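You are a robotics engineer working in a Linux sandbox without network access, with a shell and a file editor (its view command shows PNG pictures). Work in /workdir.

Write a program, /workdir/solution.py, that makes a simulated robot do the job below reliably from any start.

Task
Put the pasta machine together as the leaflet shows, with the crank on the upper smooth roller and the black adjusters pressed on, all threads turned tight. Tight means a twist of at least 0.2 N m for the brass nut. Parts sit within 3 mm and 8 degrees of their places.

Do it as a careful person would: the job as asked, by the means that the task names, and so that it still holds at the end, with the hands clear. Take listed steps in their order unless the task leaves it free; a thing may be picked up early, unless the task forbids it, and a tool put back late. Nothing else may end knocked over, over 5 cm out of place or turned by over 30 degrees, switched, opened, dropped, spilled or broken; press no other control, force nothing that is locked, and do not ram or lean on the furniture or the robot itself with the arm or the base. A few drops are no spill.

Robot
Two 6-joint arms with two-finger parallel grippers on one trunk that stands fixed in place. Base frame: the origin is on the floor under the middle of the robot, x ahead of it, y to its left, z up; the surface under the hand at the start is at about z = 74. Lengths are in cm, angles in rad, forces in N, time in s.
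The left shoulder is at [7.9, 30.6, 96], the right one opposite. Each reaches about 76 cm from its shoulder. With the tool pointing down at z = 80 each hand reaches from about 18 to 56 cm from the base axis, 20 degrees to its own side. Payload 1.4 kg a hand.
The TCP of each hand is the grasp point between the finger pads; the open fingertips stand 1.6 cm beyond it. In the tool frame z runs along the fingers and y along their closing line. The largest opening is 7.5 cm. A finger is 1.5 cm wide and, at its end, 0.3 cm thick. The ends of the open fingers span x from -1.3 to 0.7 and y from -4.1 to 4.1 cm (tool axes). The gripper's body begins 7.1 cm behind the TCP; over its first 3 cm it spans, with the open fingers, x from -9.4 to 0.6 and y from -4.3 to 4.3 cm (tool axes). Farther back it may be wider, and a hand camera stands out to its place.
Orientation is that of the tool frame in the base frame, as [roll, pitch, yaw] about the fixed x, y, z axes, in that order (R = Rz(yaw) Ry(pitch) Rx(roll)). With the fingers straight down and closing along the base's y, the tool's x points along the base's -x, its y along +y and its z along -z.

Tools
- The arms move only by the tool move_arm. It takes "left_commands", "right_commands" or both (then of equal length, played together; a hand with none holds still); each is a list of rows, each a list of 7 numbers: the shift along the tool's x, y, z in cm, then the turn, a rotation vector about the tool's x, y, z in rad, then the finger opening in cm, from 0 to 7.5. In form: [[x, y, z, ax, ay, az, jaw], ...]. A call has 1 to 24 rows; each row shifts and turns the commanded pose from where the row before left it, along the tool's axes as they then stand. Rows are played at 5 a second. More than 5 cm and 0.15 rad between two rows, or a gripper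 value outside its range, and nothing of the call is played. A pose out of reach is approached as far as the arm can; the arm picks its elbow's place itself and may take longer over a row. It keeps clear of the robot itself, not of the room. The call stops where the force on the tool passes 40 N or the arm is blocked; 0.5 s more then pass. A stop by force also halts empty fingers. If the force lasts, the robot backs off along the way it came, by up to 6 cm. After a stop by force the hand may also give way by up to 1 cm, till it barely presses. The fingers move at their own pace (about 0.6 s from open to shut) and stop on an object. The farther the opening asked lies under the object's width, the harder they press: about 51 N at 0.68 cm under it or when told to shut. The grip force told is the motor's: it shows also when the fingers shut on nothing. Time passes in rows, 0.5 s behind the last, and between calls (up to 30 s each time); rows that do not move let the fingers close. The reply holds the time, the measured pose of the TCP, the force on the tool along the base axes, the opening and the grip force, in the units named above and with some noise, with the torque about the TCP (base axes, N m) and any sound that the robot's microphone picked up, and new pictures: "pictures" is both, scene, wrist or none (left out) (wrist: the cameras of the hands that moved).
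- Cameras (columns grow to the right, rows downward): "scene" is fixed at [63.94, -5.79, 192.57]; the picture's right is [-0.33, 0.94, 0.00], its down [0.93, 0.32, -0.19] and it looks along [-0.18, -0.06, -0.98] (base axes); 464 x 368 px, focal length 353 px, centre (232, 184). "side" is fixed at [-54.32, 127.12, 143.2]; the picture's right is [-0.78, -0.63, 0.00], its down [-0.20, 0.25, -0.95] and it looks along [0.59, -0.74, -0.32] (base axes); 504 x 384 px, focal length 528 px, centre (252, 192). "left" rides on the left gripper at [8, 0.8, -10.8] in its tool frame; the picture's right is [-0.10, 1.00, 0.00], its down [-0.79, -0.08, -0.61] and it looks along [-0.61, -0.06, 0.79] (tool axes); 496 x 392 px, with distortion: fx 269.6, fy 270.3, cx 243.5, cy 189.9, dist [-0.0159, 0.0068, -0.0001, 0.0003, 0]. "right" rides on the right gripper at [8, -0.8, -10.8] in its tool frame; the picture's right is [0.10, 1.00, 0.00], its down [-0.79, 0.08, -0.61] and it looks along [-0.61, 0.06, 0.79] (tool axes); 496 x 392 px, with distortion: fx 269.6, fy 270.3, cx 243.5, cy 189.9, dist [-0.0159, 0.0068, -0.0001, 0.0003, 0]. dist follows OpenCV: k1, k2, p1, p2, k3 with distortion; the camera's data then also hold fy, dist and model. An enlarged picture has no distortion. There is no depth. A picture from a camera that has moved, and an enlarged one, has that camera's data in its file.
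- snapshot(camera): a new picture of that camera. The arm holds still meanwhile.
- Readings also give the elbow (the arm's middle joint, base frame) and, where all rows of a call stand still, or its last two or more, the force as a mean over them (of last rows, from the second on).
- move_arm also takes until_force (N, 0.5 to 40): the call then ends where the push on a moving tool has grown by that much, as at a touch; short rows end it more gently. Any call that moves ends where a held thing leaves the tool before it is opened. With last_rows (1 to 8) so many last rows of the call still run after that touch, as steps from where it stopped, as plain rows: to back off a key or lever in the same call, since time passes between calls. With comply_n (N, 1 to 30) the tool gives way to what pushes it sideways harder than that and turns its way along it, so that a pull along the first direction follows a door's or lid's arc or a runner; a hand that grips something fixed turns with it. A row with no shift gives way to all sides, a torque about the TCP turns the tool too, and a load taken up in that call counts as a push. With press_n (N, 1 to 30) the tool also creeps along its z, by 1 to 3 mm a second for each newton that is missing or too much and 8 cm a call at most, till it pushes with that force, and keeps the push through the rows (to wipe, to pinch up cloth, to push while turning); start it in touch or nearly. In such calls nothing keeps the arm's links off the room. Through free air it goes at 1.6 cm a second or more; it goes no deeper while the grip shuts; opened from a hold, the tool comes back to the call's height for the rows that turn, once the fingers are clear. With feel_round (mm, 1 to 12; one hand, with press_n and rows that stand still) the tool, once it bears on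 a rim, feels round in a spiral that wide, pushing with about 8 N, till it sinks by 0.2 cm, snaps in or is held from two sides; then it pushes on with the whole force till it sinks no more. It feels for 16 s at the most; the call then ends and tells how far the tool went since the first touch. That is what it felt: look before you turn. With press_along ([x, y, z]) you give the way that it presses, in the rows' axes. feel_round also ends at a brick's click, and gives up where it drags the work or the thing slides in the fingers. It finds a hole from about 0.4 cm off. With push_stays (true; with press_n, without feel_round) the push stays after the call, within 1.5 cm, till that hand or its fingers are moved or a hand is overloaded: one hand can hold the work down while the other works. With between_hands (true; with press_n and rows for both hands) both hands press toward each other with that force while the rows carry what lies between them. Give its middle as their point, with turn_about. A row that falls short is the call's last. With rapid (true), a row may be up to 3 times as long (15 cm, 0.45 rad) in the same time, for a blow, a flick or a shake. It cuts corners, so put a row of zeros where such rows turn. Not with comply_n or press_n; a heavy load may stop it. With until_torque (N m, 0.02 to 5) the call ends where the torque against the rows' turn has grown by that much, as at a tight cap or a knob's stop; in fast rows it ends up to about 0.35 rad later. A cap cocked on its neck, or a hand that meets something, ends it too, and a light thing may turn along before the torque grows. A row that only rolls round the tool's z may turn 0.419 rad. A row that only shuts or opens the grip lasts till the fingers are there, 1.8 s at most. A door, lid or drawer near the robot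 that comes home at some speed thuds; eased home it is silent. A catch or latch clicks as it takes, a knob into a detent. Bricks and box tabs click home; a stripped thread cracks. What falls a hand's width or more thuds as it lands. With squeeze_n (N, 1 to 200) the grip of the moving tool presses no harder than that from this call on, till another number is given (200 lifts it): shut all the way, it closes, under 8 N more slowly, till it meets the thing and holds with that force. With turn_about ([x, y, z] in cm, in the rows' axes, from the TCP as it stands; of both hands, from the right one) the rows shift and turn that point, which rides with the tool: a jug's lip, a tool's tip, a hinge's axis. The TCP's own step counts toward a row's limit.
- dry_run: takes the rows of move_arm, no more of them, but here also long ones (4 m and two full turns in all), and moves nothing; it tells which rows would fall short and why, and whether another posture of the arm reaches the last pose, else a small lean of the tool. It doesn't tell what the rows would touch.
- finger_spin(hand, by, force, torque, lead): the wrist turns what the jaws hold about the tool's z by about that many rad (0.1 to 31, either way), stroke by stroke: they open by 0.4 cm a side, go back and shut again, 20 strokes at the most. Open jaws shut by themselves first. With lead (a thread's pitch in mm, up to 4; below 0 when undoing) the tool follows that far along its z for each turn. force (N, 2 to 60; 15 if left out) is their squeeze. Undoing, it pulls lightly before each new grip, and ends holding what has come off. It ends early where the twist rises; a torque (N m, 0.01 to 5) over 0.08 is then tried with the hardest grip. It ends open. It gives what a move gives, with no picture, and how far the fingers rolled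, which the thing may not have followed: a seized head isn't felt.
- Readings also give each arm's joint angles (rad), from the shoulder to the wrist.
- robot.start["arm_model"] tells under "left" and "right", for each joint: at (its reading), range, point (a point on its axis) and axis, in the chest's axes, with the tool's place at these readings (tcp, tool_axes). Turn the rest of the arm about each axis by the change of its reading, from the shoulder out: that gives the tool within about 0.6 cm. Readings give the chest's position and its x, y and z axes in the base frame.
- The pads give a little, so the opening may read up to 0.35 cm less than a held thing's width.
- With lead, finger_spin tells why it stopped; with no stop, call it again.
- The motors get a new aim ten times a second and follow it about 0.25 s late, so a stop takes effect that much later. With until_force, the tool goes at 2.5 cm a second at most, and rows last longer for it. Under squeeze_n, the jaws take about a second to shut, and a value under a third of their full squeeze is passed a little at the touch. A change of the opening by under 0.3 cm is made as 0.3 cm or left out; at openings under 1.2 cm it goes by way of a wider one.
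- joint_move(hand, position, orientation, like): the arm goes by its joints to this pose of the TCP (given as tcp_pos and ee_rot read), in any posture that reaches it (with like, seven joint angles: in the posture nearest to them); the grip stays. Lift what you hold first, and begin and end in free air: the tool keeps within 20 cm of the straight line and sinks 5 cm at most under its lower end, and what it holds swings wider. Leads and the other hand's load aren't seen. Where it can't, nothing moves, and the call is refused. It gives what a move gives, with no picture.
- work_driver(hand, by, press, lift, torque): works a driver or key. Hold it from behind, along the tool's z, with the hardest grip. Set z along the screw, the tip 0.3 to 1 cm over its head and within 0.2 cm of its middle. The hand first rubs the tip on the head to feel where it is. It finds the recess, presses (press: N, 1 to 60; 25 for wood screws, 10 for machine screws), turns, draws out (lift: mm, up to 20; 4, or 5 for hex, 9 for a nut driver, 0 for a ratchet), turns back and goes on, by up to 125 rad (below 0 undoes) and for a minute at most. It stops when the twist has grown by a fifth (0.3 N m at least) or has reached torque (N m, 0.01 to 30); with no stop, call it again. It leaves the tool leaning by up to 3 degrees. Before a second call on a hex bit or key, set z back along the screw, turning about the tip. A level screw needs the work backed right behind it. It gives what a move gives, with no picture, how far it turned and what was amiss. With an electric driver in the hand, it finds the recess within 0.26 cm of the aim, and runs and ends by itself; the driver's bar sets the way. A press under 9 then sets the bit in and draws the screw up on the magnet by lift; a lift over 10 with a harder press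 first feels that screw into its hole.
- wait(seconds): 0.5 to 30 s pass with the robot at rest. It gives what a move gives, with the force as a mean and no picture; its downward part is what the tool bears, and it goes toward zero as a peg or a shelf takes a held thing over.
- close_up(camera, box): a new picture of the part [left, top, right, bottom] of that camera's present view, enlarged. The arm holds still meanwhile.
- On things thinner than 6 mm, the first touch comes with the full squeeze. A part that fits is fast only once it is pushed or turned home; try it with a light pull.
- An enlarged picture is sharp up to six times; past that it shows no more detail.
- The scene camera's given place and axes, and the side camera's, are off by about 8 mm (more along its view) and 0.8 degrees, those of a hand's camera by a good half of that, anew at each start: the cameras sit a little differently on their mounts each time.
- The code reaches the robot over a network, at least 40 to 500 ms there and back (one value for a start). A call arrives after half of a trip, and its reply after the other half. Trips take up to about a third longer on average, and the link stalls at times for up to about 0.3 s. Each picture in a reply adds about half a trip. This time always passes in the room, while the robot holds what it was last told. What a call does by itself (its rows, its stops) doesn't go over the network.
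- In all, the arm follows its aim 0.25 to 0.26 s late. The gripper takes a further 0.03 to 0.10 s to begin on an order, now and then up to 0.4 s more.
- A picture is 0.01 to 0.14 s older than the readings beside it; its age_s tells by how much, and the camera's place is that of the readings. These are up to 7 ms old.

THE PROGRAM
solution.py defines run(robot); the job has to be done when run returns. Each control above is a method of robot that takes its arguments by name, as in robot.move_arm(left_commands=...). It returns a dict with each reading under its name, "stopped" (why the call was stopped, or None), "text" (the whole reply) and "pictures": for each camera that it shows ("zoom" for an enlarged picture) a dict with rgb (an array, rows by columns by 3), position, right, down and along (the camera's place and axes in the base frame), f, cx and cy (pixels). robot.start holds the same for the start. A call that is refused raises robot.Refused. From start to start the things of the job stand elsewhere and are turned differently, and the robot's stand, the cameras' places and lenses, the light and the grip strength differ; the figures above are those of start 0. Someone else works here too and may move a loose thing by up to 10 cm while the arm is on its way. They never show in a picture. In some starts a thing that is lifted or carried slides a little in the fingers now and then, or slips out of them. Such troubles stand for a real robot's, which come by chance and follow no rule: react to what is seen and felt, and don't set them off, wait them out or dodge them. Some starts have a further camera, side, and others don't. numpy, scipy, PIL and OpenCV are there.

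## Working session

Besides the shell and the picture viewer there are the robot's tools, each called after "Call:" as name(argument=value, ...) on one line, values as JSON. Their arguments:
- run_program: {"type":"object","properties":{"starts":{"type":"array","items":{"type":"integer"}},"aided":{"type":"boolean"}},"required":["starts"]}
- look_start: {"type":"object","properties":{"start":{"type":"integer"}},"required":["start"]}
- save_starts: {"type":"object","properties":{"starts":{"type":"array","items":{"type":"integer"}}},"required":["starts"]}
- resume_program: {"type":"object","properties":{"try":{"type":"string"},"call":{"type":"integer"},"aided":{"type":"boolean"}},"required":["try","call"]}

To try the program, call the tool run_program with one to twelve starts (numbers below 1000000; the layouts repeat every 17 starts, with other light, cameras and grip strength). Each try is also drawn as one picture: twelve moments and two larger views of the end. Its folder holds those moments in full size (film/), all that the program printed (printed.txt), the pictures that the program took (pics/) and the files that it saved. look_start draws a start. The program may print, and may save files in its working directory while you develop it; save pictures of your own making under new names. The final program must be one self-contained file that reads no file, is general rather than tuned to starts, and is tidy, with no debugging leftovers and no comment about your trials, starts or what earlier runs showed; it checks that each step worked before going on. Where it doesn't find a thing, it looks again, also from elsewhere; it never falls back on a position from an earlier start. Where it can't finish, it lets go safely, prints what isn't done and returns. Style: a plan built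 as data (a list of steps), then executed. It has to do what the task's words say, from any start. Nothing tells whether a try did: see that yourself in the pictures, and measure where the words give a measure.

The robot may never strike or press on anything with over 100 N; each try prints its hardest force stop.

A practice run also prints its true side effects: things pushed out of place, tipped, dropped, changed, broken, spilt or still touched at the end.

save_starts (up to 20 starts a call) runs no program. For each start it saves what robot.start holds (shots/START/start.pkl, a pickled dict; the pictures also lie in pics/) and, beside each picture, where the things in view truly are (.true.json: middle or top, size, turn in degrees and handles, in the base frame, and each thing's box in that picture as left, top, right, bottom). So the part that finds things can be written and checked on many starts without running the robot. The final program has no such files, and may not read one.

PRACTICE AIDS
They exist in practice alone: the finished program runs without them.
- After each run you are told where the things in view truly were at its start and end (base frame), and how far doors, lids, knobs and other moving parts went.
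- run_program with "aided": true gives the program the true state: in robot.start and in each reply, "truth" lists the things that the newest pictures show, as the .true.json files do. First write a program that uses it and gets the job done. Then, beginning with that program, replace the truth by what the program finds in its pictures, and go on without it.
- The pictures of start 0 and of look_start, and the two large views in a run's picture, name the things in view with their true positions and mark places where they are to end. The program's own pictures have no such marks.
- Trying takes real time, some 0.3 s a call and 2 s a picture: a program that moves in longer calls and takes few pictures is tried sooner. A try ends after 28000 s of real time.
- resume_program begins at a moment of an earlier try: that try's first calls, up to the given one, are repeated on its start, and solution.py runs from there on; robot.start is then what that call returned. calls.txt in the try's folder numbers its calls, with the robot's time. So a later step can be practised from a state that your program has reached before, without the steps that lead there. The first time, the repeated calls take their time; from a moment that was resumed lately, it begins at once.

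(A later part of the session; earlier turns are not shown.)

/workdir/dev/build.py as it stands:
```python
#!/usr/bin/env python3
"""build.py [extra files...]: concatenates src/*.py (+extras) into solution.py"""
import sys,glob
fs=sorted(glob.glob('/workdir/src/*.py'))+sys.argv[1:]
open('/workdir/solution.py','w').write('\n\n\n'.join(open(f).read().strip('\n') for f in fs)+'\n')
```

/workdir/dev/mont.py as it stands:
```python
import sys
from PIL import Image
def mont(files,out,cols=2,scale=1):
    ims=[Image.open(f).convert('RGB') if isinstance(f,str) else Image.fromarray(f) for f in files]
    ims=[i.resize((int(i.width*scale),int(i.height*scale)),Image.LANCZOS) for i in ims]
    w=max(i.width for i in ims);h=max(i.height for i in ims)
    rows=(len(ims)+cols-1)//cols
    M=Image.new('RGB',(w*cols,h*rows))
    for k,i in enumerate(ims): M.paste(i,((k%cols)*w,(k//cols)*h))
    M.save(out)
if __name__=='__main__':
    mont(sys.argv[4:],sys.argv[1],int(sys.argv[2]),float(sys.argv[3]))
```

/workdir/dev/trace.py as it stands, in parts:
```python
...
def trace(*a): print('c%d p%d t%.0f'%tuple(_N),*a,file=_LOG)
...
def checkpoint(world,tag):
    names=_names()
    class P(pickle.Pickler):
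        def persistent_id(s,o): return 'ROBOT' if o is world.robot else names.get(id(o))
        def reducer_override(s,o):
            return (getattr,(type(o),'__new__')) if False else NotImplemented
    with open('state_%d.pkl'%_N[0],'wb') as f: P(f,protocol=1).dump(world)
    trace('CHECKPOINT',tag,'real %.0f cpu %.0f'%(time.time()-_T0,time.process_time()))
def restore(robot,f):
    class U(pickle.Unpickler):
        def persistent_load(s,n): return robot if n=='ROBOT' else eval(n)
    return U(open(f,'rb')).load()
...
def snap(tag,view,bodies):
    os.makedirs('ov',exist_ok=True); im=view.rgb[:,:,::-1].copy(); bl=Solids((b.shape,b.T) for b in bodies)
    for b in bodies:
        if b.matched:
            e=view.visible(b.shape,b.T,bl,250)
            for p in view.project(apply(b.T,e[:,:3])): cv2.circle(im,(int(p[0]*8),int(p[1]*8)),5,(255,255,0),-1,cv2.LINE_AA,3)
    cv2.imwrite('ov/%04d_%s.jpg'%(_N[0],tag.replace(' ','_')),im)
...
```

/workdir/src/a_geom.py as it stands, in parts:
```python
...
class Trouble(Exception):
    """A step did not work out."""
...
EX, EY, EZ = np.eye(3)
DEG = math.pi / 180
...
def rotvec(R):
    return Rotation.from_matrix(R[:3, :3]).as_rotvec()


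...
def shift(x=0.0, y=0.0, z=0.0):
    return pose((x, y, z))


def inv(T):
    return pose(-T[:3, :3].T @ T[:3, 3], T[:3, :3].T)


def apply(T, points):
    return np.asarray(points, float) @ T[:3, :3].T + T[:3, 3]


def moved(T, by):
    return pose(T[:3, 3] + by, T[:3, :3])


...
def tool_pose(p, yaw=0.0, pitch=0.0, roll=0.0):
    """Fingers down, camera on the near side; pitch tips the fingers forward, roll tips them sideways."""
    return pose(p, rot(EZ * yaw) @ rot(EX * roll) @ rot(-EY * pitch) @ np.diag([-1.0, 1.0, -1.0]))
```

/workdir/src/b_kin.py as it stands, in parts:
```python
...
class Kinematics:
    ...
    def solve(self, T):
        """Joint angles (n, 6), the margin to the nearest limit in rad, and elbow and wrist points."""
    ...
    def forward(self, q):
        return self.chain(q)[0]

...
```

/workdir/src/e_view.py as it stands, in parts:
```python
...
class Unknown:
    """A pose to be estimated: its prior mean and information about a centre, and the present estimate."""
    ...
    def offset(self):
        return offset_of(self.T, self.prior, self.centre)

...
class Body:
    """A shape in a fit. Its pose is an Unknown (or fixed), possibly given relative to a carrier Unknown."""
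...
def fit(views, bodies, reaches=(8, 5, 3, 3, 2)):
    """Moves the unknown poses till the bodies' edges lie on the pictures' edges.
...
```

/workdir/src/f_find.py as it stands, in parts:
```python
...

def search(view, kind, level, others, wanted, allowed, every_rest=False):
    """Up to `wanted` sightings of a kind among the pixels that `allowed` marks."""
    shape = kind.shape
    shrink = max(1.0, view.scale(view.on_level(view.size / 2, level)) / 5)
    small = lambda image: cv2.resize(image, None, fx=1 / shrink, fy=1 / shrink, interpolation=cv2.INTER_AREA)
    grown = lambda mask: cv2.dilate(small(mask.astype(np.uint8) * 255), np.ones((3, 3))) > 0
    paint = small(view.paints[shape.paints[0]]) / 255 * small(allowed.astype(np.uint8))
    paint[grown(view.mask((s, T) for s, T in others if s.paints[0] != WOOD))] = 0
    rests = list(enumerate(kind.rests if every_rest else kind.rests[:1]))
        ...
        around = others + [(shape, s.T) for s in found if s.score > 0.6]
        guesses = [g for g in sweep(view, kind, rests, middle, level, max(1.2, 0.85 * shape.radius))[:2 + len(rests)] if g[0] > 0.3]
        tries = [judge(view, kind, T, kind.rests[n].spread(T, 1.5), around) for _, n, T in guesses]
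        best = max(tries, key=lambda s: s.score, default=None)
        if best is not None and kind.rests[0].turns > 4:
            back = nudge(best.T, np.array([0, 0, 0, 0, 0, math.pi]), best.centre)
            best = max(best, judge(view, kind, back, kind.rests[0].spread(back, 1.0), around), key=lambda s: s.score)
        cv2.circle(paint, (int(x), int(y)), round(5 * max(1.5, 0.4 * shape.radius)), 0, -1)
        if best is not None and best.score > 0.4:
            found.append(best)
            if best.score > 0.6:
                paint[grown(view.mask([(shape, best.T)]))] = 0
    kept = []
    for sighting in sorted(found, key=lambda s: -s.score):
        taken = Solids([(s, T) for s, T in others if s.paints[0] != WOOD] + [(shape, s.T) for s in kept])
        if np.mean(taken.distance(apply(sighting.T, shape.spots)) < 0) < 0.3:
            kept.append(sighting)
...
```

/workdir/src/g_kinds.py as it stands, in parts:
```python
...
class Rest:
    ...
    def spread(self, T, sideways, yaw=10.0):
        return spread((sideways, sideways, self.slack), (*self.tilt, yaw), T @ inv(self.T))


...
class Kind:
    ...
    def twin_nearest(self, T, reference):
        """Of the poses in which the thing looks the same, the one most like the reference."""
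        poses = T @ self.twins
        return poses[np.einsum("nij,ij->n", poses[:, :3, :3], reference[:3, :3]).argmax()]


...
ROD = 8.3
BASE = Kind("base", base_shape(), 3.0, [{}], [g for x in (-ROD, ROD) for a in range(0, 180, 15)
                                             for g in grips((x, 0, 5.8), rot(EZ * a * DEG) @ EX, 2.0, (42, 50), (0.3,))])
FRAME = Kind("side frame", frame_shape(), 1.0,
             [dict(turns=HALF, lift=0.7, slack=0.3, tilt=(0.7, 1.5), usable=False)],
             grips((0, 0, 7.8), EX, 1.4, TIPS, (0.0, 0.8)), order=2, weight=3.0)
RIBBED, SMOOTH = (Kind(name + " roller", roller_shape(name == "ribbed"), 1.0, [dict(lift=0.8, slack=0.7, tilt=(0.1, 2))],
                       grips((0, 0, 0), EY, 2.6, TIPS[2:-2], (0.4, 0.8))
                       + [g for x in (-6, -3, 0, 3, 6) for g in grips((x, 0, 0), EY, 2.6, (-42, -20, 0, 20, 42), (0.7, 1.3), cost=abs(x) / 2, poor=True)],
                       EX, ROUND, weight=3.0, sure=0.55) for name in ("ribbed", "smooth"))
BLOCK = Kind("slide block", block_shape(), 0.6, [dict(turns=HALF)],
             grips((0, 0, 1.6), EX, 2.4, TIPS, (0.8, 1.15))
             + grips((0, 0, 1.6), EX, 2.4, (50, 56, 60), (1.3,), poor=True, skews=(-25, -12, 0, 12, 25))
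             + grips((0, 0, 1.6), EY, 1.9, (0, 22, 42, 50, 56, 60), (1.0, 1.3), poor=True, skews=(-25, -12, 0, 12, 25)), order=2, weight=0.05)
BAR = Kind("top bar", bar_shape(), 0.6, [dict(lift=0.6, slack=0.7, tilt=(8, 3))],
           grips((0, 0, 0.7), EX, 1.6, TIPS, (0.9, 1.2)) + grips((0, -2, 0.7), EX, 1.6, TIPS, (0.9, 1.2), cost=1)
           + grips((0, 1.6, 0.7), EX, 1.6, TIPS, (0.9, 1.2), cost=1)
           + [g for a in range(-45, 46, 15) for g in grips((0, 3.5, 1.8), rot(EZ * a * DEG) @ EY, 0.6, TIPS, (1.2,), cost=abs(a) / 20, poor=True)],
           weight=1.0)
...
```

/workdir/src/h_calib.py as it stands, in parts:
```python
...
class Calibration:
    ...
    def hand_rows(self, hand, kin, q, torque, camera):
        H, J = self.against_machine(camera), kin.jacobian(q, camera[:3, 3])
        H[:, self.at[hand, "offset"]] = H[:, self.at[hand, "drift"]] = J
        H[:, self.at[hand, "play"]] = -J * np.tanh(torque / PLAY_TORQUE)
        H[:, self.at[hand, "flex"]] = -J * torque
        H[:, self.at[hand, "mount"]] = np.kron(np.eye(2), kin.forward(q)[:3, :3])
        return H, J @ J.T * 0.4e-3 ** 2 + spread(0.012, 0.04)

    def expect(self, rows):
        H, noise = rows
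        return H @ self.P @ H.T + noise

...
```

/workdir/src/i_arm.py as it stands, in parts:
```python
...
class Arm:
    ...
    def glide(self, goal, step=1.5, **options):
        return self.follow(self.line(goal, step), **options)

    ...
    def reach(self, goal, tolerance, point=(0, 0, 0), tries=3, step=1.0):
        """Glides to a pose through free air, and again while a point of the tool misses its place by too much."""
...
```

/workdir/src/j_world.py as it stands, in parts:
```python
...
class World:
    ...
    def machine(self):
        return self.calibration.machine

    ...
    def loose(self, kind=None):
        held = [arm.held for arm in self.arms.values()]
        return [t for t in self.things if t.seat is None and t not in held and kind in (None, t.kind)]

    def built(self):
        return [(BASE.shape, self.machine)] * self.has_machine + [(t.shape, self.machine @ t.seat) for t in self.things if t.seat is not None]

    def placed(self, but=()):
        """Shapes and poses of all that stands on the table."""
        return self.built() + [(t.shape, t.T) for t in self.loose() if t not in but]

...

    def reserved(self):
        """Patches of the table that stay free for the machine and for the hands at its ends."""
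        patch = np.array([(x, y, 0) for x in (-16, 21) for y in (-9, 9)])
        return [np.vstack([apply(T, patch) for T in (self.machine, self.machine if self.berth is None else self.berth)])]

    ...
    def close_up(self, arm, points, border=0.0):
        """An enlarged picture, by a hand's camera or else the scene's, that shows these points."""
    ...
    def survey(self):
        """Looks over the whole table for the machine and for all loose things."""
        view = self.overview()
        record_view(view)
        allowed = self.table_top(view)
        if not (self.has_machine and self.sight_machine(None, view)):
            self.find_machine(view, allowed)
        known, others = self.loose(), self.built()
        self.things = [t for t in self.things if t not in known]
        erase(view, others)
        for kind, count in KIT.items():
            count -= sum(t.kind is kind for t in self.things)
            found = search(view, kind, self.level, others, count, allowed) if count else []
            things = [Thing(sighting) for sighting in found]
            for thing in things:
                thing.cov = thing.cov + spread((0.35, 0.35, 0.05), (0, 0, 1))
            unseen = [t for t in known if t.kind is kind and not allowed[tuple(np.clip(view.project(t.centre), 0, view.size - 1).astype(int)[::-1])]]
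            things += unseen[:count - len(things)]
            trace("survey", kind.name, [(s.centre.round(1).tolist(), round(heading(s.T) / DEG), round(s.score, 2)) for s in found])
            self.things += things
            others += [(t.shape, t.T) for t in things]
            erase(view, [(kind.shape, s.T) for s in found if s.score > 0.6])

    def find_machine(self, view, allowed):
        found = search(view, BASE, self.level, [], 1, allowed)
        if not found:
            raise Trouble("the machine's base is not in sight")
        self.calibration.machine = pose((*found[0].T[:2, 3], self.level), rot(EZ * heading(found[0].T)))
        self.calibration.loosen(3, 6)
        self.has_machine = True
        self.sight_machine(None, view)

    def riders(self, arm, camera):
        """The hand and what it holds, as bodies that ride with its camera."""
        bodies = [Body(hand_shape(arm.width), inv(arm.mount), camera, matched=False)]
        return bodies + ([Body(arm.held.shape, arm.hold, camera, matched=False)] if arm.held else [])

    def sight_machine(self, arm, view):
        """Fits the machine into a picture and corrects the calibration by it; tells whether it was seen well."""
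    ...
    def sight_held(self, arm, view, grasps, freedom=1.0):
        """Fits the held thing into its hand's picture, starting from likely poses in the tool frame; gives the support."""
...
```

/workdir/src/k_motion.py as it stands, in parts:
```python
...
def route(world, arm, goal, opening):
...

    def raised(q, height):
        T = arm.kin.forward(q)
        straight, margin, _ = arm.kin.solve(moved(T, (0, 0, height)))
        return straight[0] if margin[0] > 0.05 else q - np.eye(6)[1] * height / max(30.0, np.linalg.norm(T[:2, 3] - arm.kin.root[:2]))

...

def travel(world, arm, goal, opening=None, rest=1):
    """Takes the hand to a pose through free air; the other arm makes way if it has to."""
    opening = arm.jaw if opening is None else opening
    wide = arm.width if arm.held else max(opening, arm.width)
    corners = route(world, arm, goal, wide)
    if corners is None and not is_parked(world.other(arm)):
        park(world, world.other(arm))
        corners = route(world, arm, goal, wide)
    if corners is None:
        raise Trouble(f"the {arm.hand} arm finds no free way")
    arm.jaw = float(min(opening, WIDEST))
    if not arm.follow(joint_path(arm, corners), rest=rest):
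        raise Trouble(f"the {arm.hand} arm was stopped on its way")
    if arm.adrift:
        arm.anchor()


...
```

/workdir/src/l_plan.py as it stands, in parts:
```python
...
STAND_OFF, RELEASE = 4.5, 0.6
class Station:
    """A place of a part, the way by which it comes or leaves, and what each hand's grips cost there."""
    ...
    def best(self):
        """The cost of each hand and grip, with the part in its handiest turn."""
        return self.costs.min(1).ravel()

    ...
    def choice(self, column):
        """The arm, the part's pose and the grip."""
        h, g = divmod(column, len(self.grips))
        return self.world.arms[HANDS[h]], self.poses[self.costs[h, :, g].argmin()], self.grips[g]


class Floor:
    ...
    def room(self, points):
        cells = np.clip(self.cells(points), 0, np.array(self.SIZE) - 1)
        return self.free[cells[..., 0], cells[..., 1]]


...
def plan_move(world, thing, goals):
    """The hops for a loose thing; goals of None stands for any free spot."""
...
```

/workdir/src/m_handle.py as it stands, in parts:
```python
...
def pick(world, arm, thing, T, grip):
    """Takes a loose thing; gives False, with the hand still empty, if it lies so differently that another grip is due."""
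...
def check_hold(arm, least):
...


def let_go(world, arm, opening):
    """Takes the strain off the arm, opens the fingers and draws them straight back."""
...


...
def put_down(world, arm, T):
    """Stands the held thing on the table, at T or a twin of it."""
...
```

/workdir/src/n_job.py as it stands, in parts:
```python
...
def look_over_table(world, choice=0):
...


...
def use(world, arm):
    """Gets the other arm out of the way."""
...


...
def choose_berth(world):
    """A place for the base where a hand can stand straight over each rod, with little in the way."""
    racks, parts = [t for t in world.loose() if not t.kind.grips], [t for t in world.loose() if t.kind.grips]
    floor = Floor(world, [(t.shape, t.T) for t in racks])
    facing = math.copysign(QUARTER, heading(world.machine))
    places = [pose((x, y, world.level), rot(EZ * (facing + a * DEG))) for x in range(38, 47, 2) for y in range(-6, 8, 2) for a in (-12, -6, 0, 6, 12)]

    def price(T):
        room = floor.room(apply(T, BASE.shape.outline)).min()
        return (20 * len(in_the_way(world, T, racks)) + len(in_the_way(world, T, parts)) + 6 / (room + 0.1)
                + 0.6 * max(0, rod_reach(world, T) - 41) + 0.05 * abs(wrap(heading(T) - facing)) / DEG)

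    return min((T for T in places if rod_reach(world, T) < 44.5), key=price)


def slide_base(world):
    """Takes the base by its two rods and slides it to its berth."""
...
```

```bash
cd /workdir/runs; for d in $(ls -d * | tail -2); do echo == $d; grep -v " sight " $d/log.txt | cut -c1-200; done
```

```text
== 017_start20
c16 p12 t8 survey gear guard [([65.5, 26.2, 79.4], 118, np.float64(0.84))]
c16 p12 t8 survey side frame [([59.1, -20.5, 79.7], 87, np.float64(0.87)), ([58.6, -27.2, 79.8], 87, np.float64(0.81))]
c16 p12 t8 survey ribbed roller [([36.4, 37.7, 76.1], -85, np.float64(0.74)), ([49.4, 38.8, 76.1], -85, np.float64(0.68))]
c16 p12 t8 survey smooth roller [([43.0, 38.4, 75.7], -85, np.float64(0.8)), ([62.2, 46.3, 76.1], 43, np.float64(0.52))]
c16 p12 t8 survey top bar [([40.8, -27.3, 75.8], -102, np.float64(0.81)), ([42.1, -21.2, 76.2], -87, np.float64(0.79))]
c16 p12 t8 survey crank [([39.6, 1.2, 75.0], -89, np.float64(0.77))]
c16 p12 t8 survey slide block [([39.4, 24.2, 75.0], 173, np.float64(0.85)), ([43.3, -9.3, 75.0], 2, np.float64(0.81)), ([44.7, 10.2, 75.0], 157, np.float64(0.8)), ([43.2, 19.0, 75.0], 89, np.float64(0
c16 p12 t8 survey brass nut [([37.7, -39.1, 75.0], 0, np.float64(0.88)), ([55.0, -12.8, 75.0], 0, np.float64(0.81))]
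c16 p12 t8 survey adjuster [([46.7, -34.7, 75.2], 115, np.float64(0.76)), ([65.5, -34.2, 75.2], 59, np.float64(0.7))]
c16 p12 t8 survey roller rack [([46.0, 39.1, 75.5], 95, np.float64(0.83))]
c16 p12 t8 survey frame rack [([24.8, 50.4, 74.8], 0, np.float64(0.89))]
c16 p12 t8 survey bar rack [([42.3, -24.0, 74.6], 92, np.float64(0.8))]
c48 p25 t82 CHECKPOINT cal real 54 cpu 9
c48 p25 t82 berth [44.    0.   74.11] -90.0
c50 p26 t88 thing crank score 0.85 [-0.09  0.02  0.04] turn 0.1 [39.88  2.15 75.17]
c50 p26 t88 pick right crank off 0.10 0.1 room 0.35 margin 0.52
c55 p27 t95 held crank support 0.72 seen 363 [ 0.05  0.04 -0.06] [0.22 1.18 0.15] width 1.9
c58 p28 t102 held crank support 0.68 seen 362 [-0.    0.02 -0.02] [0.01 0.03 0.19] width 1.9
c60 p28 t106 put crank [-0.08 -0.04 -0.09]
c65 p29 t117 thing slide block score 0.87 [ 0.04 -0.04  0.05] turn 0.4 [43.86 -8.42 75.16]
c65 p29 t117 pick right slide block off 0.08 0.4 room 0.76 margin 0.82
c71 p30 t126 held slide block support 0.75 seen 161 [0.01 0.03 0.06] [-0.02  0.22 -0.07] width 2.3
c73 p31 t130 held slide block support 0.73 seen 161 [-0.  0.  0.] [ 0.02 -0.26 -0.02] width 2.3
c75 p31 t134 put slide block [-0.03 -0.08 -0.1 ]
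c81 p32 t149 thing slide block score 0.87 [-0.13  0.    0.03] turn 1.2 [44.81 11.19 75.16]
c81 p32 t149 pick left slide block off 0.13 1.2 room 0.84 margin 0.67
c86 p33 t157 held slide block support 0.87 seen 148 [ 0.02 -0.04  0.1 ] [ 0.13 -2.24 -0.28] width 2.3
c89 p34 t164 held slide block support 0.87 seen 147 [-0.   -0.    0.02] [-0.    0.26  0.01] width 2.3
c91 p34 t168 put slide block [-0.03  0.11 -0.25]
c94 p34 t171 CHECKPOINT cleared real 125 cpu 15
c103 p36 t192 slide [44.22  0.5  74.09] -94.05649432405883 [[6.4, 0.4, -3.4], [3.4, 2.0, -3.7]]
c104 p36 t194 slide [44.1   0.2  74.09] -92.74173565207138 [[6.8, 1.4, -0.3], [-2.6, 2.4, -2.5]]
c114 p36 t211 Traceback (most recent call last):
  File "solution.py", line 2180, in run
    try: main(Counted(robot))
         ~~~~^^^^^^^^^^^^^^^^
  File "solution.py", line 2198, in main
    bring_base_near(world); checkpoint(world,'near')
    ~~~~~~~~~~~~~~~^^^^^^^
  File "solution.py", line 2148, in bring_base_near
    look_over_table(world)
    ~~~~~~~~~~~~~~~^^^^^^^
  File "solution.py", line 2023, in look_over_table
    clear_the_view(world, choice)
    ~~~~~~~~~~~~~~^^^^^^^^^^^^^^^
  File "solution.py", line 1733, in clear_the_view
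    travel(world, arm, poses[np.argsort(hidden)[choice % len(poses)]])
    ~~~~~~^^^^^^^^^^^^^^^^^^^^^^^^^^^^^^^^^^^^^^^^^^^^^^^^^^^^^^^^^^^^
  File "solution.py", line 1700, in travel
    raise Trouble(f"the {arm.hand} arm finds no free way")
<run_path>.Trouble: the right arm finds no free way

c114 p36 t211 END real 163 cpu 16
== 017_start29
c16 p12 t9 survey gear guard [([72.9, 34.0, 79.3], -73, np.float64(0.75))]
c16 p12 t9 survey side frame [([58.9, -22.0, 79.7], 99, np.float64(0.89)), ([57.8, -15.2, 79.7], 99, np.float64(0.79))]
c16 p12 t9 survey ribbed roller [([52.2, 42.8, 76.0], -85, np.float64(0.72)), ([39.2, 41.7, 76.0], -84, np.float64(0.62))]
c16 p12 t9 survey smooth roller [([45.8, 42.3, 75.8], -85, np.float64(0.73)), ([58.6, 43.4, 75.9], -84, np.float64(0.51))]
c16 p12 t9 survey top bar [([39.5, -16.5, 75.8], -60, np.float64(0.93)), ([61.9, -17.4, 75.8], 98, np.float64(0.86))]
c16 p12 t9 survey crank [([39.9, 7.5, 74.9], -121, np.float64(0.67))]
c16 p12 t9 survey slide block [([33.6, 40.0, 74.9], 121, np.float64(0.81)), ([54.9, 23.1, 74.9], 2, np.float64(0.79)), ([39.0, -1.5, 74.9], 174, np.float64(0.78)), ([33.8, 45.0, 74.9], 154, np.float64
c16 p12 t9 survey brass nut [([44.1, -4.9, 74.9], 0, np.float64(0.89)), ([46.5, 21.1, 74.9], 0, np.float64(0.86))]
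c16 p12 t9 survey adjuster [([50.0, -32.7, 75.1], 138, np.float64(0.77)), ([40.2, -23.9, 75.1], 85, np.float64(0.71))]
c16 p12 t9 survey roller rack [([49.1, 43.0, 75.4], 95, np.float64(0.67))]
c16 p12 t9 survey frame rack [([58.7, -18.8, 74.7], 9, np.float64(0.59))]
c16 p12 t9 survey bar rack [([42.8, -14.0, 74.5], 87, np.float64(0.86))]
c43 p24 t79 CHECKPOINT cal real 53 cpu 10
c43 p24 t79 berth [38.    4.   73.88] 90.0
c45 p25 t83 thing crank score 0.70 [-0.24  0.16 -0.11] turn 0.9 [39.86  7.22 74.79]
c45 p25 t83 pick right crank off 0.29 0.9 room 0.12 margin 0.28
c52 p26 t93 held crank support 0.37 seen 388 [-0.03  0.1  -0.12] [-0.93 -3.12 -0.05] width 1.88
c52 p26 t93 POOR VIEW OF HELD
c55 p27 t101 held crank support 0.37 seen 387 [ 0.    0.01 -0.01] [-0.06 -0.28 -0.1 ] width 1.88
c57 p27 t106 put crank [-0.14 -0.08  0.19]
c63 p28 t118 thing slide block score 0.84 [-0.34 -0.26 -0.  ] turn 0.3 [38.63 -2.16 74.91]
c63 p28 t118 pick right slide block off 0.44 0.3 room 0.74 margin 0.91
c68 p29 t126 held slide block support 0.69 seen 180 [0.09 0.12 0.03] [-0.44  0.43  0.02] width 2.31
c70 p30 t132 held slide block support 0.76 seen 180 [-0.    0.01  0.01] [ 0.   -0.17 -0.07] width 2.31
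c72 p30 t136 put slide block [ 0.05 -0.12 -0.09]
c77 p31 t145 thing brass nut score 0.63 [-0.43 -0.05 -0.06] turn 1.6 [43.57 -5.55 74.8 ]
c77 p31 t145 pick right brass nut off 0.44 1.6 room 0.70 margin 1.25
c85 p32 t157 held brass nut support 0.76 seen 177 [0.13 0.15 0.16] [-0.03 -0.15 -0.48] width 2.32
c87 p33 t163 held brass nut support 0.75 seen 176 [-0.01  0.01  0.02] [ 0.    0.16 -0.01] width 2.32
c89 p33 t167 put brass nut [-0.21 -0.01 -0.35]
c92 p33 t171 CHECKPOINT cleared real 124 cpu 15
c102 p35 t198 slide [38.16  4.14 73.84] 91.72578581943343 [[4.1, 0.2, -3.9], [5.8, 0.9, -3.7]]
c111 p35 t214 Traceback (most recent call last):
  File "solution.py", line 2180, in run
    try: main(Counted(robot))
         ~~~~^^^^^^^^^^^^^^^^
  File "solution.py", line 2198, in main
    bring_base_near(world); checkpoint(world,'near')
    ~~~~~~~~~~~~~~~^^^^^^^
  File "solution.py", line 2148, in bring_base_near
    look_over_table(world)
    ~~~~~~~~~~~~~~~^^^^^^^
  File "solution.py", line 2023, in look_over_table
    clear_the_view(world, choice)
    ~~~~~~~~~~~~~~^^^^^^^^^^^^^^^
  File "solution.py", line 1733, in clear_the_view
    travel(world, arm, poses[np.argsort(hidden)[choice % len(poses)]])
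    ~~~~~~^^^^^^^^^^^^^^^^^^^^^^^^^^^^^^^^^^^^^^^^^^^^^^^^^^^^^^^^^^^^
  File "solution.py", line 1700, in travel
    raise Trouble(f"the {arm.hand} arm finds no free way")
<run_path>.Trouble: the left arm finds no free way

c111 p35 t214 END real 162 cpu 16
```

```bash
cd /workdir; python3 - <<'E'
s=open('src/k_motion.py').read()
a=s.index('    def raised(q, height):'); b=s.index('def travel(')
s=s[:a]+'''    def drawn_off(q, back, height):
        T = arm.kin.forward(q) @ shift(z=-back)
        straight, margin, _ = arm.kin.solve(np.array([moved(T, (0, 0, height)), T]))
        if margin[0] > 0.03 or margin[1] < 0:
            return np.clip(straight[0], *arm.kin.limits.T)
        return straight[1] - np.eye(6)[1] * height / max(30.0, np.linalg.norm(T[:2, 3] - arm.kin.root[:2]))

    def is_clear(a, b):
        count = 2 + int(np.abs(b - a) @ (50, 50, 40, 25, 20, 10) / 2.0)
        tools = np.array([arm.kin.forward(q) for q in np.linspace(a, b, min(count, 45))])
        away = np.linalg.norm(tools[:, None, :3, 3] - ends[:, :3, 3], axis=2)
        return (room(tools) >= np.minimum(2.0, (slack + 0.08 * away).min(1))).all()

    def ways_out(q):
        """Lists of corners that lead from an end of the way into open air, each with its length."""
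        ways = []
        for back in (0, 3, 7):
            way = [q, drawn_off(q, back, 0)][:1 + bool(back)]
            if len(way) == 1 or is_clear(*way):
                ways.append((1.5 * back, way))
                for height in (4, 8, 13, 19, 26):
                    way = way + [drawn_off(q, back, height)]
                    if not is_clear(*way[-2:]):
                        break
                    ways.append((1.5 * back + height, way))
        return ways

    if is_clear(start, end):
        return [start, end]
    pairs = sorted(itertools.product(ways_out(start), ways_out(end)), key=lambda pair: pair[0][0] + pair[1][0])
    for (_, out), (_, back) in pairs[1:25] + pairs[25::5]:
        if is_clear(out[-1], back[-1]):
            return out + back[::-1]
    middle = arm.kin.solve(tool_pose(arm.kin.root + (26, 0, 8), 0, 0.3))[0][0]
    halves = []
    for q in (start, end):
        via = np.concatenate([q[:1], middle[1:]])
        halves.append(next((way + [via] for _, way in sorted(ways_out(q), key=lambda item: item[0]) if is_clear(way[-1], via)), None))
    return halves[0] + halves[1][::-1] if all(halves) and is_clear(halves[0][-1], halves[1][-1]) else None


'''+s[b:]
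open('src/k_motion.py','w').write(s)
s=open('src/n_job.py').read()
s=s.replace('for x in range(38, 47, 2) for y in range(-6, 8, 2) for a in','for x in range(37, 47, 2) for y in np.arange(-9, 10, 1.5) for a in')
open('src/n_job.py','w').write(s)
s=open('src/j_world.py').read()
s=s.replace('''            found = search(view, kind, self.level, others, count, allowed) if count else []
''','''            found = search(view, kind, self.level, others, count, allowed, self.on_table) if count else []
''').replace('found = search(view, BASE, self.level, [], 1, allowed)','found = search(view, BASE, self.level, [], 1, allowed, self.on_table)')
s=s.replace('''    def reserved(self):''','''    def on_table(self, point):
        return cv2.pointPolygonTest(self.outline, point[:2].tolist(), True) > 0

    def reserved(self):''')
open('src/j_world.py','w').write(s)
s=open('src/f_find.py').read()
s=s.replace('wanted, allowed, every_rest=False):','wanted, allowed, on_table, every_rest=False):').replace('if best is not None and best.score > 0.4:','if best is not None and best.score > 0.4 and on_table(best.centre):')
open('src/f_find.py','w').write(s)
E
cat > src/m_seat.py <<'E'
# ---------------------------------------------------------------- seating a part in the machine

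class Seat:
    """Where a part belongs in the machine's frame, and the straight way in."""

    def __init__(self, name, kind, T, entry, tip=(0, 0, 0), out=EZ, upright=0.0):
        self.name, self.kind, self.T, self.entry, self.tip, self.out, self.upright = name, kind, T, entry, np.array(tip, float), out, upright

    def way(self, world):
        return world.machine[:3, :3] @ self.out * (self.entry + HOVER)


HOVER = 1.2


def fetch(world, seat):
    """Gets a part for this seat into a hand that can seat it, regripping on the table if need be."""
    for _ in range(8):
        options = []
        for thing in world.loose(seat.kind):
            goal = Station(world, thing, world.machine @ seat.T, seat.way(world), True, seat.upright)
            chain = plan_move(world, thing, [goal])
            if chain:
                options.append((len(chain), len(options), thing, chain))
                if len(chain) == 1:
                    break
        if not options:
            raise Trouble(f"no hand can get at a {seat.kind.name}")
        _, _, thing, chain = min(options)
        start, column, station = chain[0]
        arm, T, grip = start.choice(column)
        if pick(world, use(world, arm), thing, T, grip):
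            if station.final:
                return arm, station.choice(column)[1]
            put_down(world, arm, station.choice(column)[1])
    raise Trouble(f"no grip works for the {seat.kind.name}")


class Seating:
    """A held part on its way into a seat."""

    def __init__(self, world, arm, seat, T):
        self.world, self.arm, self.seat = world, arm, seat
        self.T = seat.kind.twin_nearest(seat.T, inv(world.machine) @ T)

    def tool(self, height, aside=(0, 0, 0)):
        """The tool's pose with the part at this height over its seat."""
        return self.world.machine @ moved(self.T, height * self.seat.out + aside) @ inv(self.arm.grasp)

    @property
    def place(self):
        """The offset of the part's tip from its seat, in the machine's axes."""
        return apply(inv(self.world.machine) @ self.arm.tool @ self.arm.grasp, self.seat.tip) - apply(self.T, self.seat.tip)

    @property
    def tilt(self):
        return rotvec(inv(self.world.machine) @ self.arm.tool @ self.arm.grasp @ inv(self.T))

    def look(self):
        world, arm = self.world, self.arm
        points = np.vstack([apply(arm.tool @ arm.grasp, arm.held.shape.corners), apply(world.machine @ self.seat.T, [(-5, -7, -4), (5, 7, 2), (5, -7, -4), (-5, 7, 2)])])
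        view = world.close_up(arm, points, 1.0)
        seen = world.sight_machine(arm, view)
        return world.sight_held(arm, view, [arm.grasp], 0.5) > 0.4 and seen
E
cat > /tmp/x.py <<'E'
def main(robot):
    world=restore(robot,'/workdir/runs/017_start20/state_94.pkl')
    slide_base(world); look_over_table(world); checkpoint(world,'near')
    seat=Seat('frame',FRAME,shift(ROD,0,1.2),12.0)
    arm,T=fetch(world,seat); s=Seating(world,arm,seat,T)
    travel(world,arm,s.tool(13.5),rest=2); s.look(); arm.reach(s.tool(12.8),.1); s.look(); checkpoint(world,'hover')
    rng=np.random.default_rng(0)
    for k in range(24):
        off=np.r_[rng.normal(0,.1 if k<12 else .2,2),0]
        arm.glide(s.tool(12.9,off),.6); a=s.place
        arm.glide(s.tool(12.2,off),.4); b=s.place
        arm.glide(s.tool(11.3,off),.3,free=False); c=s.place
        trace('peck',off[:2],a,b,c,s.tilt/DEG,arm.reply['right_wrist_force'])
E
python3 dev/build.py dev/trace.py /tmp/x.py; grep -n "" runs/017_start20/calls.txt | sed -n 93,96p
```

```text
93:93 169.5 s move_arm
94:94 171.4 s move_arm
95:95 175.7 s move_arm
96:96 175.8 s close_up
```

Call:
resume_program(try="017_start20", call=94)

```text
start 20: the program ran to its end; ended at 362 s after 116 calls; force stops 0; side effects: pm frame0 is still touched; picture: runs/018_start20/film.png
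truly, at the start (base frame, cm): machine base middle [57.3, 5.9, 80.6], turned -92.0 degrees; smooth roller middle [44.0, 38.6, 76.6], turned -85.0 degrees; ribbed roller middle [50.5, 39.1, 76.6], turned -85.0 degrees; smooth roller middle [63.4, 46.7, 75.5], turned 43.0 degrees; ribbed roller middle [37.5, 38.0, 76.6], turned -85.0 degrees; slide block middle [40.6, 24.5, 75.0], turned -6.0 degrees; slide block middle [45.8, 10.5, 75.0], turned -22.0 degrees; side frame middle [60.2, -20.1, 79.9], turned -93.0 degrees; top bar middle [43.3, -20.8, 76.3], turned -88.0 degrees; slide block middle [44.4, -9.0, 75.0], turned 2.0 degrees; slide block middle [44.4, 19.4, 75.0], turned -94.0 degrees; side frame middle [59.9, -27.0, 79.9], turned -93.0 degrees; top bar middle [41.9, -26.8, 76.3], turned -103.0 degrees; gear guard middle [66.6, 26.5, 79.4], turned 119.0 degrees; crank handle middle [40.8, 1.5, 75.0], turned -90.0 degrees; brass nut middle [56.2, -12.5, 74.9], turned -134.0 degrees
truly, at the end (base frame, cm): machine base middle [45.2, 1.8, 80.6], turned -94.0 degrees; smooth roller middle [44.0, 38.6, 76.6], turned -85.0 degrees; ribbed roller middle [50.5, 39.1, 76.6], turned -85.0 degrees; smooth roller middle [63.4, 46.7, 75.5], turned 43.0 degrees; ribbed roller middle [37.5, 38.0, 76.6], turned -85.0 degrees; slide block middle [40.6, 24.5, 75.0], turned -6.0 degrees; slide block middle [48.2, 24.9, 75.0], turned 149.0 degrees; side frame middle [44.6, -8.4, 91.9], turned -93.0 degrees; top bar middle [43.3, -20.8, 76.3], turned -88.0 degrees; slide block middle [53.1, -41.2, 75.0], turned -61.0 degrees; slide block middle [44.4, 19.4, 75.0], turned -94.0 degrees; side frame middle [59.9, -27.1, 79.9], turned -93.0 degrees; top bar middle [41.9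, -26.8, 76.3], turned -103.0 degrees; gear guard middle [66.6, 26.5, 79.4], turned 119.0 degrees; crank handle middle [42.3, -45.5, 75.0], turned 150.0 degrees; brass nut middle [56.2, -12.5, 74.9], turned -134.0 degrees
```

```bash
cd /workdir/runs; for d in $(ls -d * | tail -1); do echo == $d; grep -v " survey " $d/log.txt | cut -c1-200; done
```

```text
== 018_start20
c2 p1 t176 sight left support 0.76 seen 691 strain 1.3 [ 0.06 -0.04  0.04] [ 0.   -0.13  0.01]
c5 p2 t182 sight right support 0.70 seen 805 strain 0.5 [ 0.03 -0.01  0.03] [ 0.05 -0.08  0.  ]
c9 p2 t193 slide [44.17  0.43 74.09] -92.86222250374745 [[5.2, 0.6, -2.7], [2.9, 1.5, -2.5]]
c31 p14 t210 sight None support 0.90 seen 816 strain 0.6 [-0.38 -0.11 -0.12] [-0.04 -0.06  0.03]
c31 p14 t210 CHECKPOINT near real 156 cpu 8
c34 p15 t226 thing side frame score 0.79 [-0.26 -0.    0.09] turn 0.9 [ 59.52 -19.3   79.91]
c34 p15 t226 pick right side frame off 0.26 0.9 room 2.95 margin 0.80
c40 p16 t234 held side frame support 0.83 seen 204 [-0.22  0.04  0.42] [0.31 0.06 0.07] width 1.4
c42 p17 t238 sight right support 0.84 seen 118 strain 0.7 [-0.05  0.01 -0.02] [-0.    0.09  0.05]
c42 p17 t238 held side frame support 0.84 seen 210 [-0.05  0.01  0.04] [ 0.07 -0.06  0.05] width 1.4
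c44 p18 t240 sight right support 0.88 seen 150 strain 0.1 [0.   0.02 0.  ] [ 0.03 -0.02 -0.04]
c44 p18 t240 held side frame support 0.86 seen 207 [ 0.01 -0.    0.03] [-0.08 -0.39  0.06] width 1.4
c44 p18 t240 CHECKPOINT hover real 184 cpu 9
c47 p18 t244 peck [ 0.01 -0.01] [ 0.11 -0.24 12.55] [ 0.14 -0.17 11.94] [-0.06  0.14 11.71] [ 0.29  0.19 -0.03] [1.4, 1.5, -2.2]
c50 p18 t249 peck [0.06 0.01] [ 0.08 -0.03 12.8 ] [ 0.06 -0.1  12.35] [-0.08  0.23 11.61] [ 0.53  0.26 -0.  ] [0.6, -1.1, 0.1]
c53 p18 t254 peck [-0.05  0.04] [ 0.    0.01 12.98] [-0.01 -0.03 12.19] [-0.11  0.23 11.44] [ 0.51 -0.1   0.55] [0.1, 0.3, -2.2]
c56 p18 t259 peck [0.13 0.09] [ 0.15  0.   12.7 ] [-0.02  0.14 12.27] [-0.04  0.25 11.42] [ 0.42  0.51 -0.31] [0.1, 0.3, -2.5]
c59 p18 t264 peck [-0.07 -0.13] [-0.02 -0.17 12.87] [-0.09 -0.27 12.17] [-0.19 -0.04 11.84] [0.29 0.22 0.05] [-2.0, -0.3, 4.1]
c62 p18 t269 peck [-0.06  0.  ] [-0.09 -0.09 12.77] [-0.11 -0.06 12.09] [-0.08  0.25 11.41] [0.3  0.09 0.02] [-0.2, 0.6, -2.1]
c65 p18 t275 peck [-0.23 -0.02] [-0.11  0.01 13.03] [-0.26  0.03 12.23] [-0.05  0.23 11.65] [ 0.4  -0.43  0.23] [0.3, -0.5, -0.2]
c68 p18 t280 peck [-0.12 -0.07] [-0.09 -0.1  12.79] [-0.12 -0.09 12.2 ] [-0.17 -0.01 11.82] [0.15 0.   0.07] [-1.9, -0.5, 2.8]
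c71 p18 t285 peck [-0.05 -0.03] [-0.01 -0.15 12.93] [ 0.   -0.17 12.15] [ 0.01  0.25 11.44] [ 0.22  0.1  -0.28] [1.2, 0.5, -2.3]
c74 p18 t290 peck [0.04 0.1 ] [ 0.11  0.18 12.73] [ 0.02  0.1  12.23] [-0.04  0.25 11.33] [ 0.28  0.16 -0.11] [0.0, 0.0, -3.5]
c77 p18 t295 peck [-0.01  0.14] [ 0.2   0.09 12.83] [ 0.07  0.07 12.01] [ 0.03  0.31 11.61] [ 0.16  0.05 -0.13] [0.1, 0.1, 0.6]
c80 p18 t300 peck [-0.07  0.04] [-0.07  0.03 12.95] [-0.09  0.09 12.45] [ 0.05  0.32 11.36] [ 0.6  -0.02 -0.23] [-0.2, 0.9, -1.9]
c83 p18 t305 peck [0.18 0.02] [ 0.36  0.05 12.92] [ 0.14  0.02 12.1 ] [ 0.13  0.31 11.46] [ 0.53  0.27 -0.13] [1.3, -0.1, -1.7]
c86 p18 t311 peck [-0.15 -0.18] [-0.09 -0.16 13.03] [-0.12 -0.19 12.2 ] [-0.19 -0.04 11.83] [ 0.21  0.13 -0.06] [-0.6, -0.4, 4.3]
c89 p18 t316 peck [-0.09  0.04] [ 0.03 -0.11 12.85] [-0.02 -0.02 12.23] [-0.03  0.28 11.6 ] [ 0.57 -0.08  0.16] [-0.2, -0.4, -1.2]
c92 p18 t321 peck [-0.2  -0.04] [-0.05 -0.07 12.66] [-0.1  -0.11 12.05] [-0.29  0.07 11.8 ] [0.29 0.15 0.06] [-1.3, -0.7, 4.3]
c95 p18 t326 peck [-0.03  0.11] [ 0.06  0.06 12.91] [ 0.02  0.09 12.11] [-0.    0.29 11.63] [ 0.3   0.13 -0.05] [-0.3, -0.5, -0.4]
c98 p18 t331 peck [0.04 0.07] [ 0.11  0.01 12.87] [ 0.04  0.1  12.34] [-0.08  0.23 11.42] [0.41 0.13 0.01] [0.2, 0.2, -1.2]
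c101 p18 t336 peck [-0.13 -0.03] [ 0.06  0.05 12.92] [-0.11 -0.12 12.23] [-0.24  0.04 11.8 ] [0.33 0.13 0.06] [0.2, 0.1, 4.4]
c104 p18 t342 peck [0.16 0.3 ] [ 0.15  0.21 12.91] [ 0.12  0.34 12.47] [ 0.05  0.33 11.32] [0.14 0.03 0.37] [-0.2, 0.6, -2.0]
c107 p18 t347 peck [-0.25  0.3 ] [-0.24  0.25 12.93] [-0.26  0.31 12.17] [-0.06  0.25 11.16] [-0.07 -0.44  0.2 ] [1.0, -0.1, -1.7]
c110 p18 t352 peck [0.27 0.16] [ 0.29  0.19 12.91] [ 0.45  0.12 12.26] [ 0.04  0.25 11.36] [0.13 0.23 0.07] [0.3, -0.3, -1.8]
c113 p18 t357 peck [ 0.05 -0.06] [ 0.09 -0.19 12.76] [ 0.1  -0.07 12.24] [-0.1  0.2 11.6] [0.42 0.29 0.13] [0.2, 0.8, -0.8]
c116 p18 t362 peck [0.29 0.39] [ 0.35  0.35 12.72] [ 0.37  0.34 12.02] [ 0.08  0.34 11.32] [0.1  0.18 0.21] [1.1, 1.9, -2.0]
c116 p18 t362 END real 348 cpu 9
```

```bash
cd /workdir/runs/018_start20; ls ov; python3 ../../dev/mont.py /tmp/a.png 2 1.2 ov/0044_machine.jpg ov/0044_held.jpg
```

```text
0002_machine.jpg
0005_machine.jpg
0031_machine.jpg
0034_side_frame.jpg
0040_held.jpg
0042_held.jpg
0042_machine.jpg
0044_held.jpg
0044_machine.jpg
```

View /tmp/a.png

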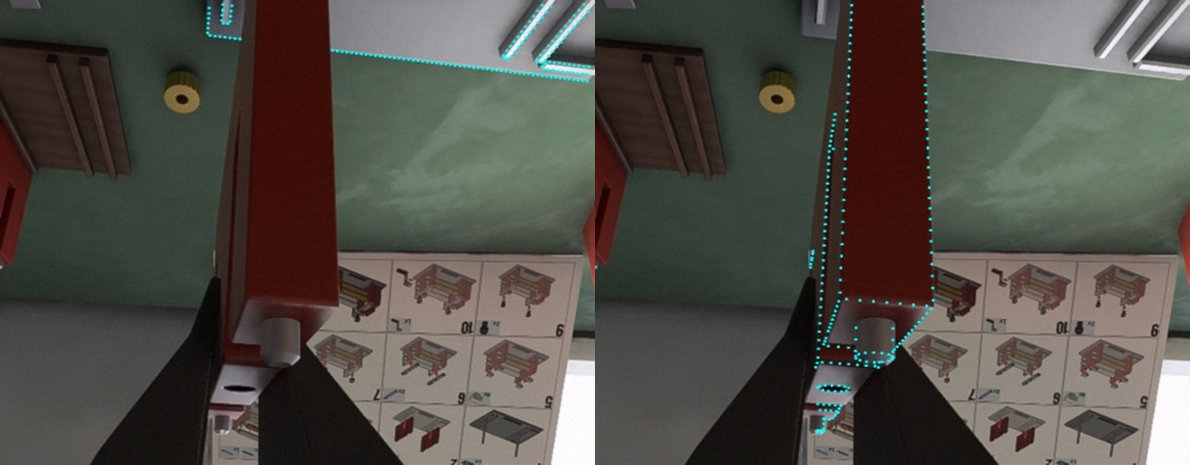

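```bash
cd /workdir
python3 - <<'E'
s=open('src/m_seat.py').read()
s=s.replace('''    def __init__(self, name, kind, T, entry, tip=(0, 0, 0), out=EZ, upright=0.0):
        self.name, self.kind, self.T, self.entry, self.tip, self.out, self.upright = name, kind, T, entry, np.array(tip, float), out, upright
''','''    def __init__(self, name, kind, T, gates, out=EZ, upright=0.0):
        self.name, self.kind, self.T, self.gates, self.out, self.upright = name, kind, T, gates, out, upright
''').replace('(self.entry + HOVER)','(self.gates[0] + HOVER)')
s=s.replace('''HOVER = 1.2
''','''HOVER = 1.2
PROBES = [(0.0, 0.0)] + [(r * math.cos(a), r * math.sin(a)) for r, angles in ((0.22, range(0, 360, 60)), (0.42, range(30, 390, 40)))
                         for a in np.radians(angles)]
''')
s=s.replace('''        return apply(inv(self.world.machine) @ self.arm.tool @ self.arm.grasp, self.seat.tip) - apply(self.T, self.seat.tip)
''','''        return (inv(self.world.machine) @ self.arm.tool @ self.arm.grasp)[:3, 3] - self.T[:3, 3]

    @property
    def height(self):
        return self.place @ self.seat.out

    @property
    def aside(self):
        return self.place - self.height * self.seat.out
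''')
s+='''
    def lower(self, height, aside, step=0.6):
        self.arm.glide(self.tool(height, aside), step, free=False)
        check_hold(self.arm, 0.25)
        trace("  lower %.1f" % height, aside, "->", self.place, self.tilt / DEG, self.arm.reply[self.arm.hand + "_wrist_force"])

    def approach(self):
        top = self.seat.gates[0]
        travel(self.world, self.arm, self.tool(top + HOVER), rest=2)
        check_hold(self.arm, 0.25)
        self.look()
        self.arm.reach(self.tool(top + 0.6), 0.15, tries=2, step=0.5)

    def pass_gate(self, gate, aside):
        """Tries round a place, pressing lightly each time, till the part sinks past a height at which it can catch."""
        across = np.array([axis for axis in np.eye(3) if not axis @ self.seat.out])
        for probe in PROBES:
            here = aside + probe @ across
            if any(probe):
                self.lower(gate + 0.5, here)
            self.lower(gate - 1.5, here, 0.45)
            if self.height < gate - min(0.6 * gate, 0.75):
                return
        raise Trouble(f"{self.seat.name} does not go in")

    def insert(self):
        aside = np.zeros(3)
        for gate in self.seat.gates:
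            while self.height > gate + 1.0:
                self.lower(max(gate + 0.5, self.height - 4), aside, 0.9)
                aside = (aside + self.aside) / 2
            if self.height > gate - min(0.6 * gate, 0.75):
                self.pass_gate(gate, aside)
                aside = self.aside
        while self.height > 1.5:
            before = self.height
            self.lower(max(0.0, before - 3), aside, 0.9)
            if self.height > before - 0.3:
                raise Trouble(f"{self.seat.name} jams")
        self.arm.load = 0.0
        self.lower(-1.3, self.aside, 0.45)

    def release(self):
        thing = self.arm.held
        thing.seat = self.T
        let_go(self.world, self.arm, self.arm.width + RELEASE + 0.1)
        return thing


def inspect(world, arm, thing):
    """How far, in cm and rad, a hand's camera shows a part from its seat, and how clearly."""
    T = world.machine @ thing.seat
    view = world.close_up(arm, apply(T, thing.shape.corners), 4.0)
    rows = world.calibration.hand_rows(arm.hand, arm.kin, arm.q, arm.torque, view.T)
    camera = Unknown(view.T, world.calibration.expect(rows) + spread(0.15, 0.3))
    others = [Body(shape, P) for shape, P in world.built([thing])] + world.riders(arm, camera)
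    fit([(view, camera)], others + [Body(thing.shape, T, matched=False)], (12, 8, 5, 3, 2))
    body = Body(thing.shape, Unknown(T, spread(0.3, 3)))
    fit([(view, camera)], others + [body], (12, 8, 6, 4, 3, 2))
    R = world.machine[:3, :3]
    trace("inspect", thing.kind.name, "support %.2f seen %d" % (body.support, body.seen), R.T @ body.where.offset[:3], R.T @ body.where.offset[3:] / DEG, "sd", np.sqrt(np.diag(body.where.cov))[:3])
    snap("inspect", view, others + [body])


def install(world, seat):
    arm, T = fetch(world, seat)
    seating = Seating(world, arm, seat, T)
    seating.approach()
    seating.insert()
    inspect(world, arm, seating.release())


ENDS = (("guard", -ROD), ("crank", ROD))
SEATS = ([Seat(f"the side frame at the {end} end", FRAME, shift(x, 0, 1.2), (12.0, 0.62)) for end, x in ENDS]
         + [Seat(f"the {tier} {kind.name}", kind, shift(0, y, z), (11.8 - z,))
            for tier, z in (("lower", 5.5), ("upper", 8.1)) for kind, y in ((SMOOTH, 3.5), (RIBBED, -3.5))]
         + [Seat(f"the {side} slide block at the {end} end", BLOCK, shift(x, y, 8.7), (2.1, 1.1))
            for side, y in (("rear", 3.5), ("front", -3.5)) for end, x in ENDS]
         + [Seat(f"the top bar at the {end} end", BAR, shift(x, 0, 10.8), (2.4, 0.6)) for end, x in ENDS])
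'''
open('src/m_seat.py','w').write(s)
s=open('src/j_world.py').read()
s=s.replace('''    def built(self):
        return [(BASE.shape, self.machine)] * self.has_machine + [(t.shape, self.machine @ t.seat) for t in self.things if t.seat is not None]''','''    def built(self, but=()):
        seated = [(t.shape, self.machine @ t.seat) for t in self.things if t.seat is not None and t not in but]
        return [(BASE.shape, self.machine)] * self.has_machine + seated''').replace('return self.built() + [(t.shape, t.T) for t in self.loose() if t not in but]','return self.built(but) + [(t.shape, t.T) for t in self.loose() if t not in but]')
open('src/j_world.py','w').write(s)
E
cat > /tmp/x.py <<'E'
def main(robot):
    world=restore(robot,'/workdir/runs/018_start20/state_31.pkl')
    for seat in SEATS[:7]:
        trace('=====',seat.name); install(world,seat); checkpoint(world,seat.name)
E
python3 dev/build.py dev/trace.py /tmp/x.py
cat > dev/log.sh <<'E'
#!/bin/bash
# log.sh [grep -v pattern] [n dirs]
cd /workdir/runs; for d in $(ls -d * | tail -${2:-1}); do echo == $d; grep -Ev "${1:- survey }" $d/log.txt | sed -E 's/ p[0-9]+ t/ t/; s/np.float64//g; s/  +/ /g; s/\[ /[/g; s/ \]/]/g; s/(-?)0\.([0-9])/\1.\2/g' | cut -c1-220; done
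E
chmod +x dev/log.sh
```

```text
(no output)
```

Call:
resume_program(try="018_start20", call=125)

```text
start 20: the program ran to its end; ended at 393 s after 103 calls; force stops 0; side effects: none; picture: runs/019_start20/film.png
truly, at the start (base frame, cm): machine base middle [57.3, 5.9, 80.6], turned -92.0 degrees; smooth roller middle [44.0, 38.6, 76.6], turned -85.0 degrees; ribbed roller middle [50.5, 39.1, 76.6], turned -85.0 degrees; smooth roller middle [63.4, 46.7, 75.5], turned 43.0 degrees; ribbed roller middle [37.5, 38.0, 76.6], turned -85.0 degrees; slide block middle [40.6, 24.5, 75.0], turned -6.0 degrees; slide block middle [45.8, 10.5, 75.0], turned -22.0 degrees; side frame middle [60.2, -20.1, 79.9], turned -93.0 degrees; top bar middle [43.3, -20.8, 76.3], turned -88.0 degrees; slide block middle [44.4, -9.0, 75.0], turned 2.0 degrees; slide block middle [44.4, 19.4, 75.0], turned -94.0 degrees; side frame middle [59.9, -27.0, 79.9], turned -93.0 degrees; top bar middle [41.9, -26.8, 76.3], turned -103.0 degrees; gear guard middle [66.6, 26.5, 79.4], turned 119.0 degrees; crank handle middle [40.8, 1.5, 75.0], turned -90.0 degrees; brass nut middle [56.2, -12.5, 74.9], turned -134.0 degrees
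truly, at the end (base frame, cm): machine base middle [45.2, 1.8, 80.6], turned -94.0 degrees; smooth roller middle [48.6, -0.9, 79.5], turned -93.0 degrees; ribbed roller middle [50.5, 39.1, 76.6], turned -85.0 degrees; smooth roller middle [59.0, 16.1, 75.3], turned -61.0 degrees; ribbed roller middle [41.6, -0.2, 79.5], turned -93.0 degrees; slide block middle [40.6, 24.5, 75.0], turned -6.0 degrees; slide block middle [48.2, 24.9, 75.0], turned 149.0 degrees; side frame middle [45.6, 8.3, 80.3], turned -94.0 degrees; top bar middle [43.3, -20.8, 76.3], turned -88.0 degrees; slide block middle [53.1, -41.2, 75.0], turned -61.0 degrees; slide block middle [44.4, 19.4, 75.0], turned -94.0 degrees; side frame middle [44.6, -8.3, 80.3], turned -94.0 degrees; top bar middle [41.9, -26.8, 76.3], turned -103.0 degrees; gear guard middle [66.6, 26.5, 79.4], turned 119.0 degrees; crank handle middle [42.3, -45.5, 75.0], turned 150.0 degrees; brass nut middle [56.2, -12.5, 74.9], turned -134.0 degrees
CRASH
```

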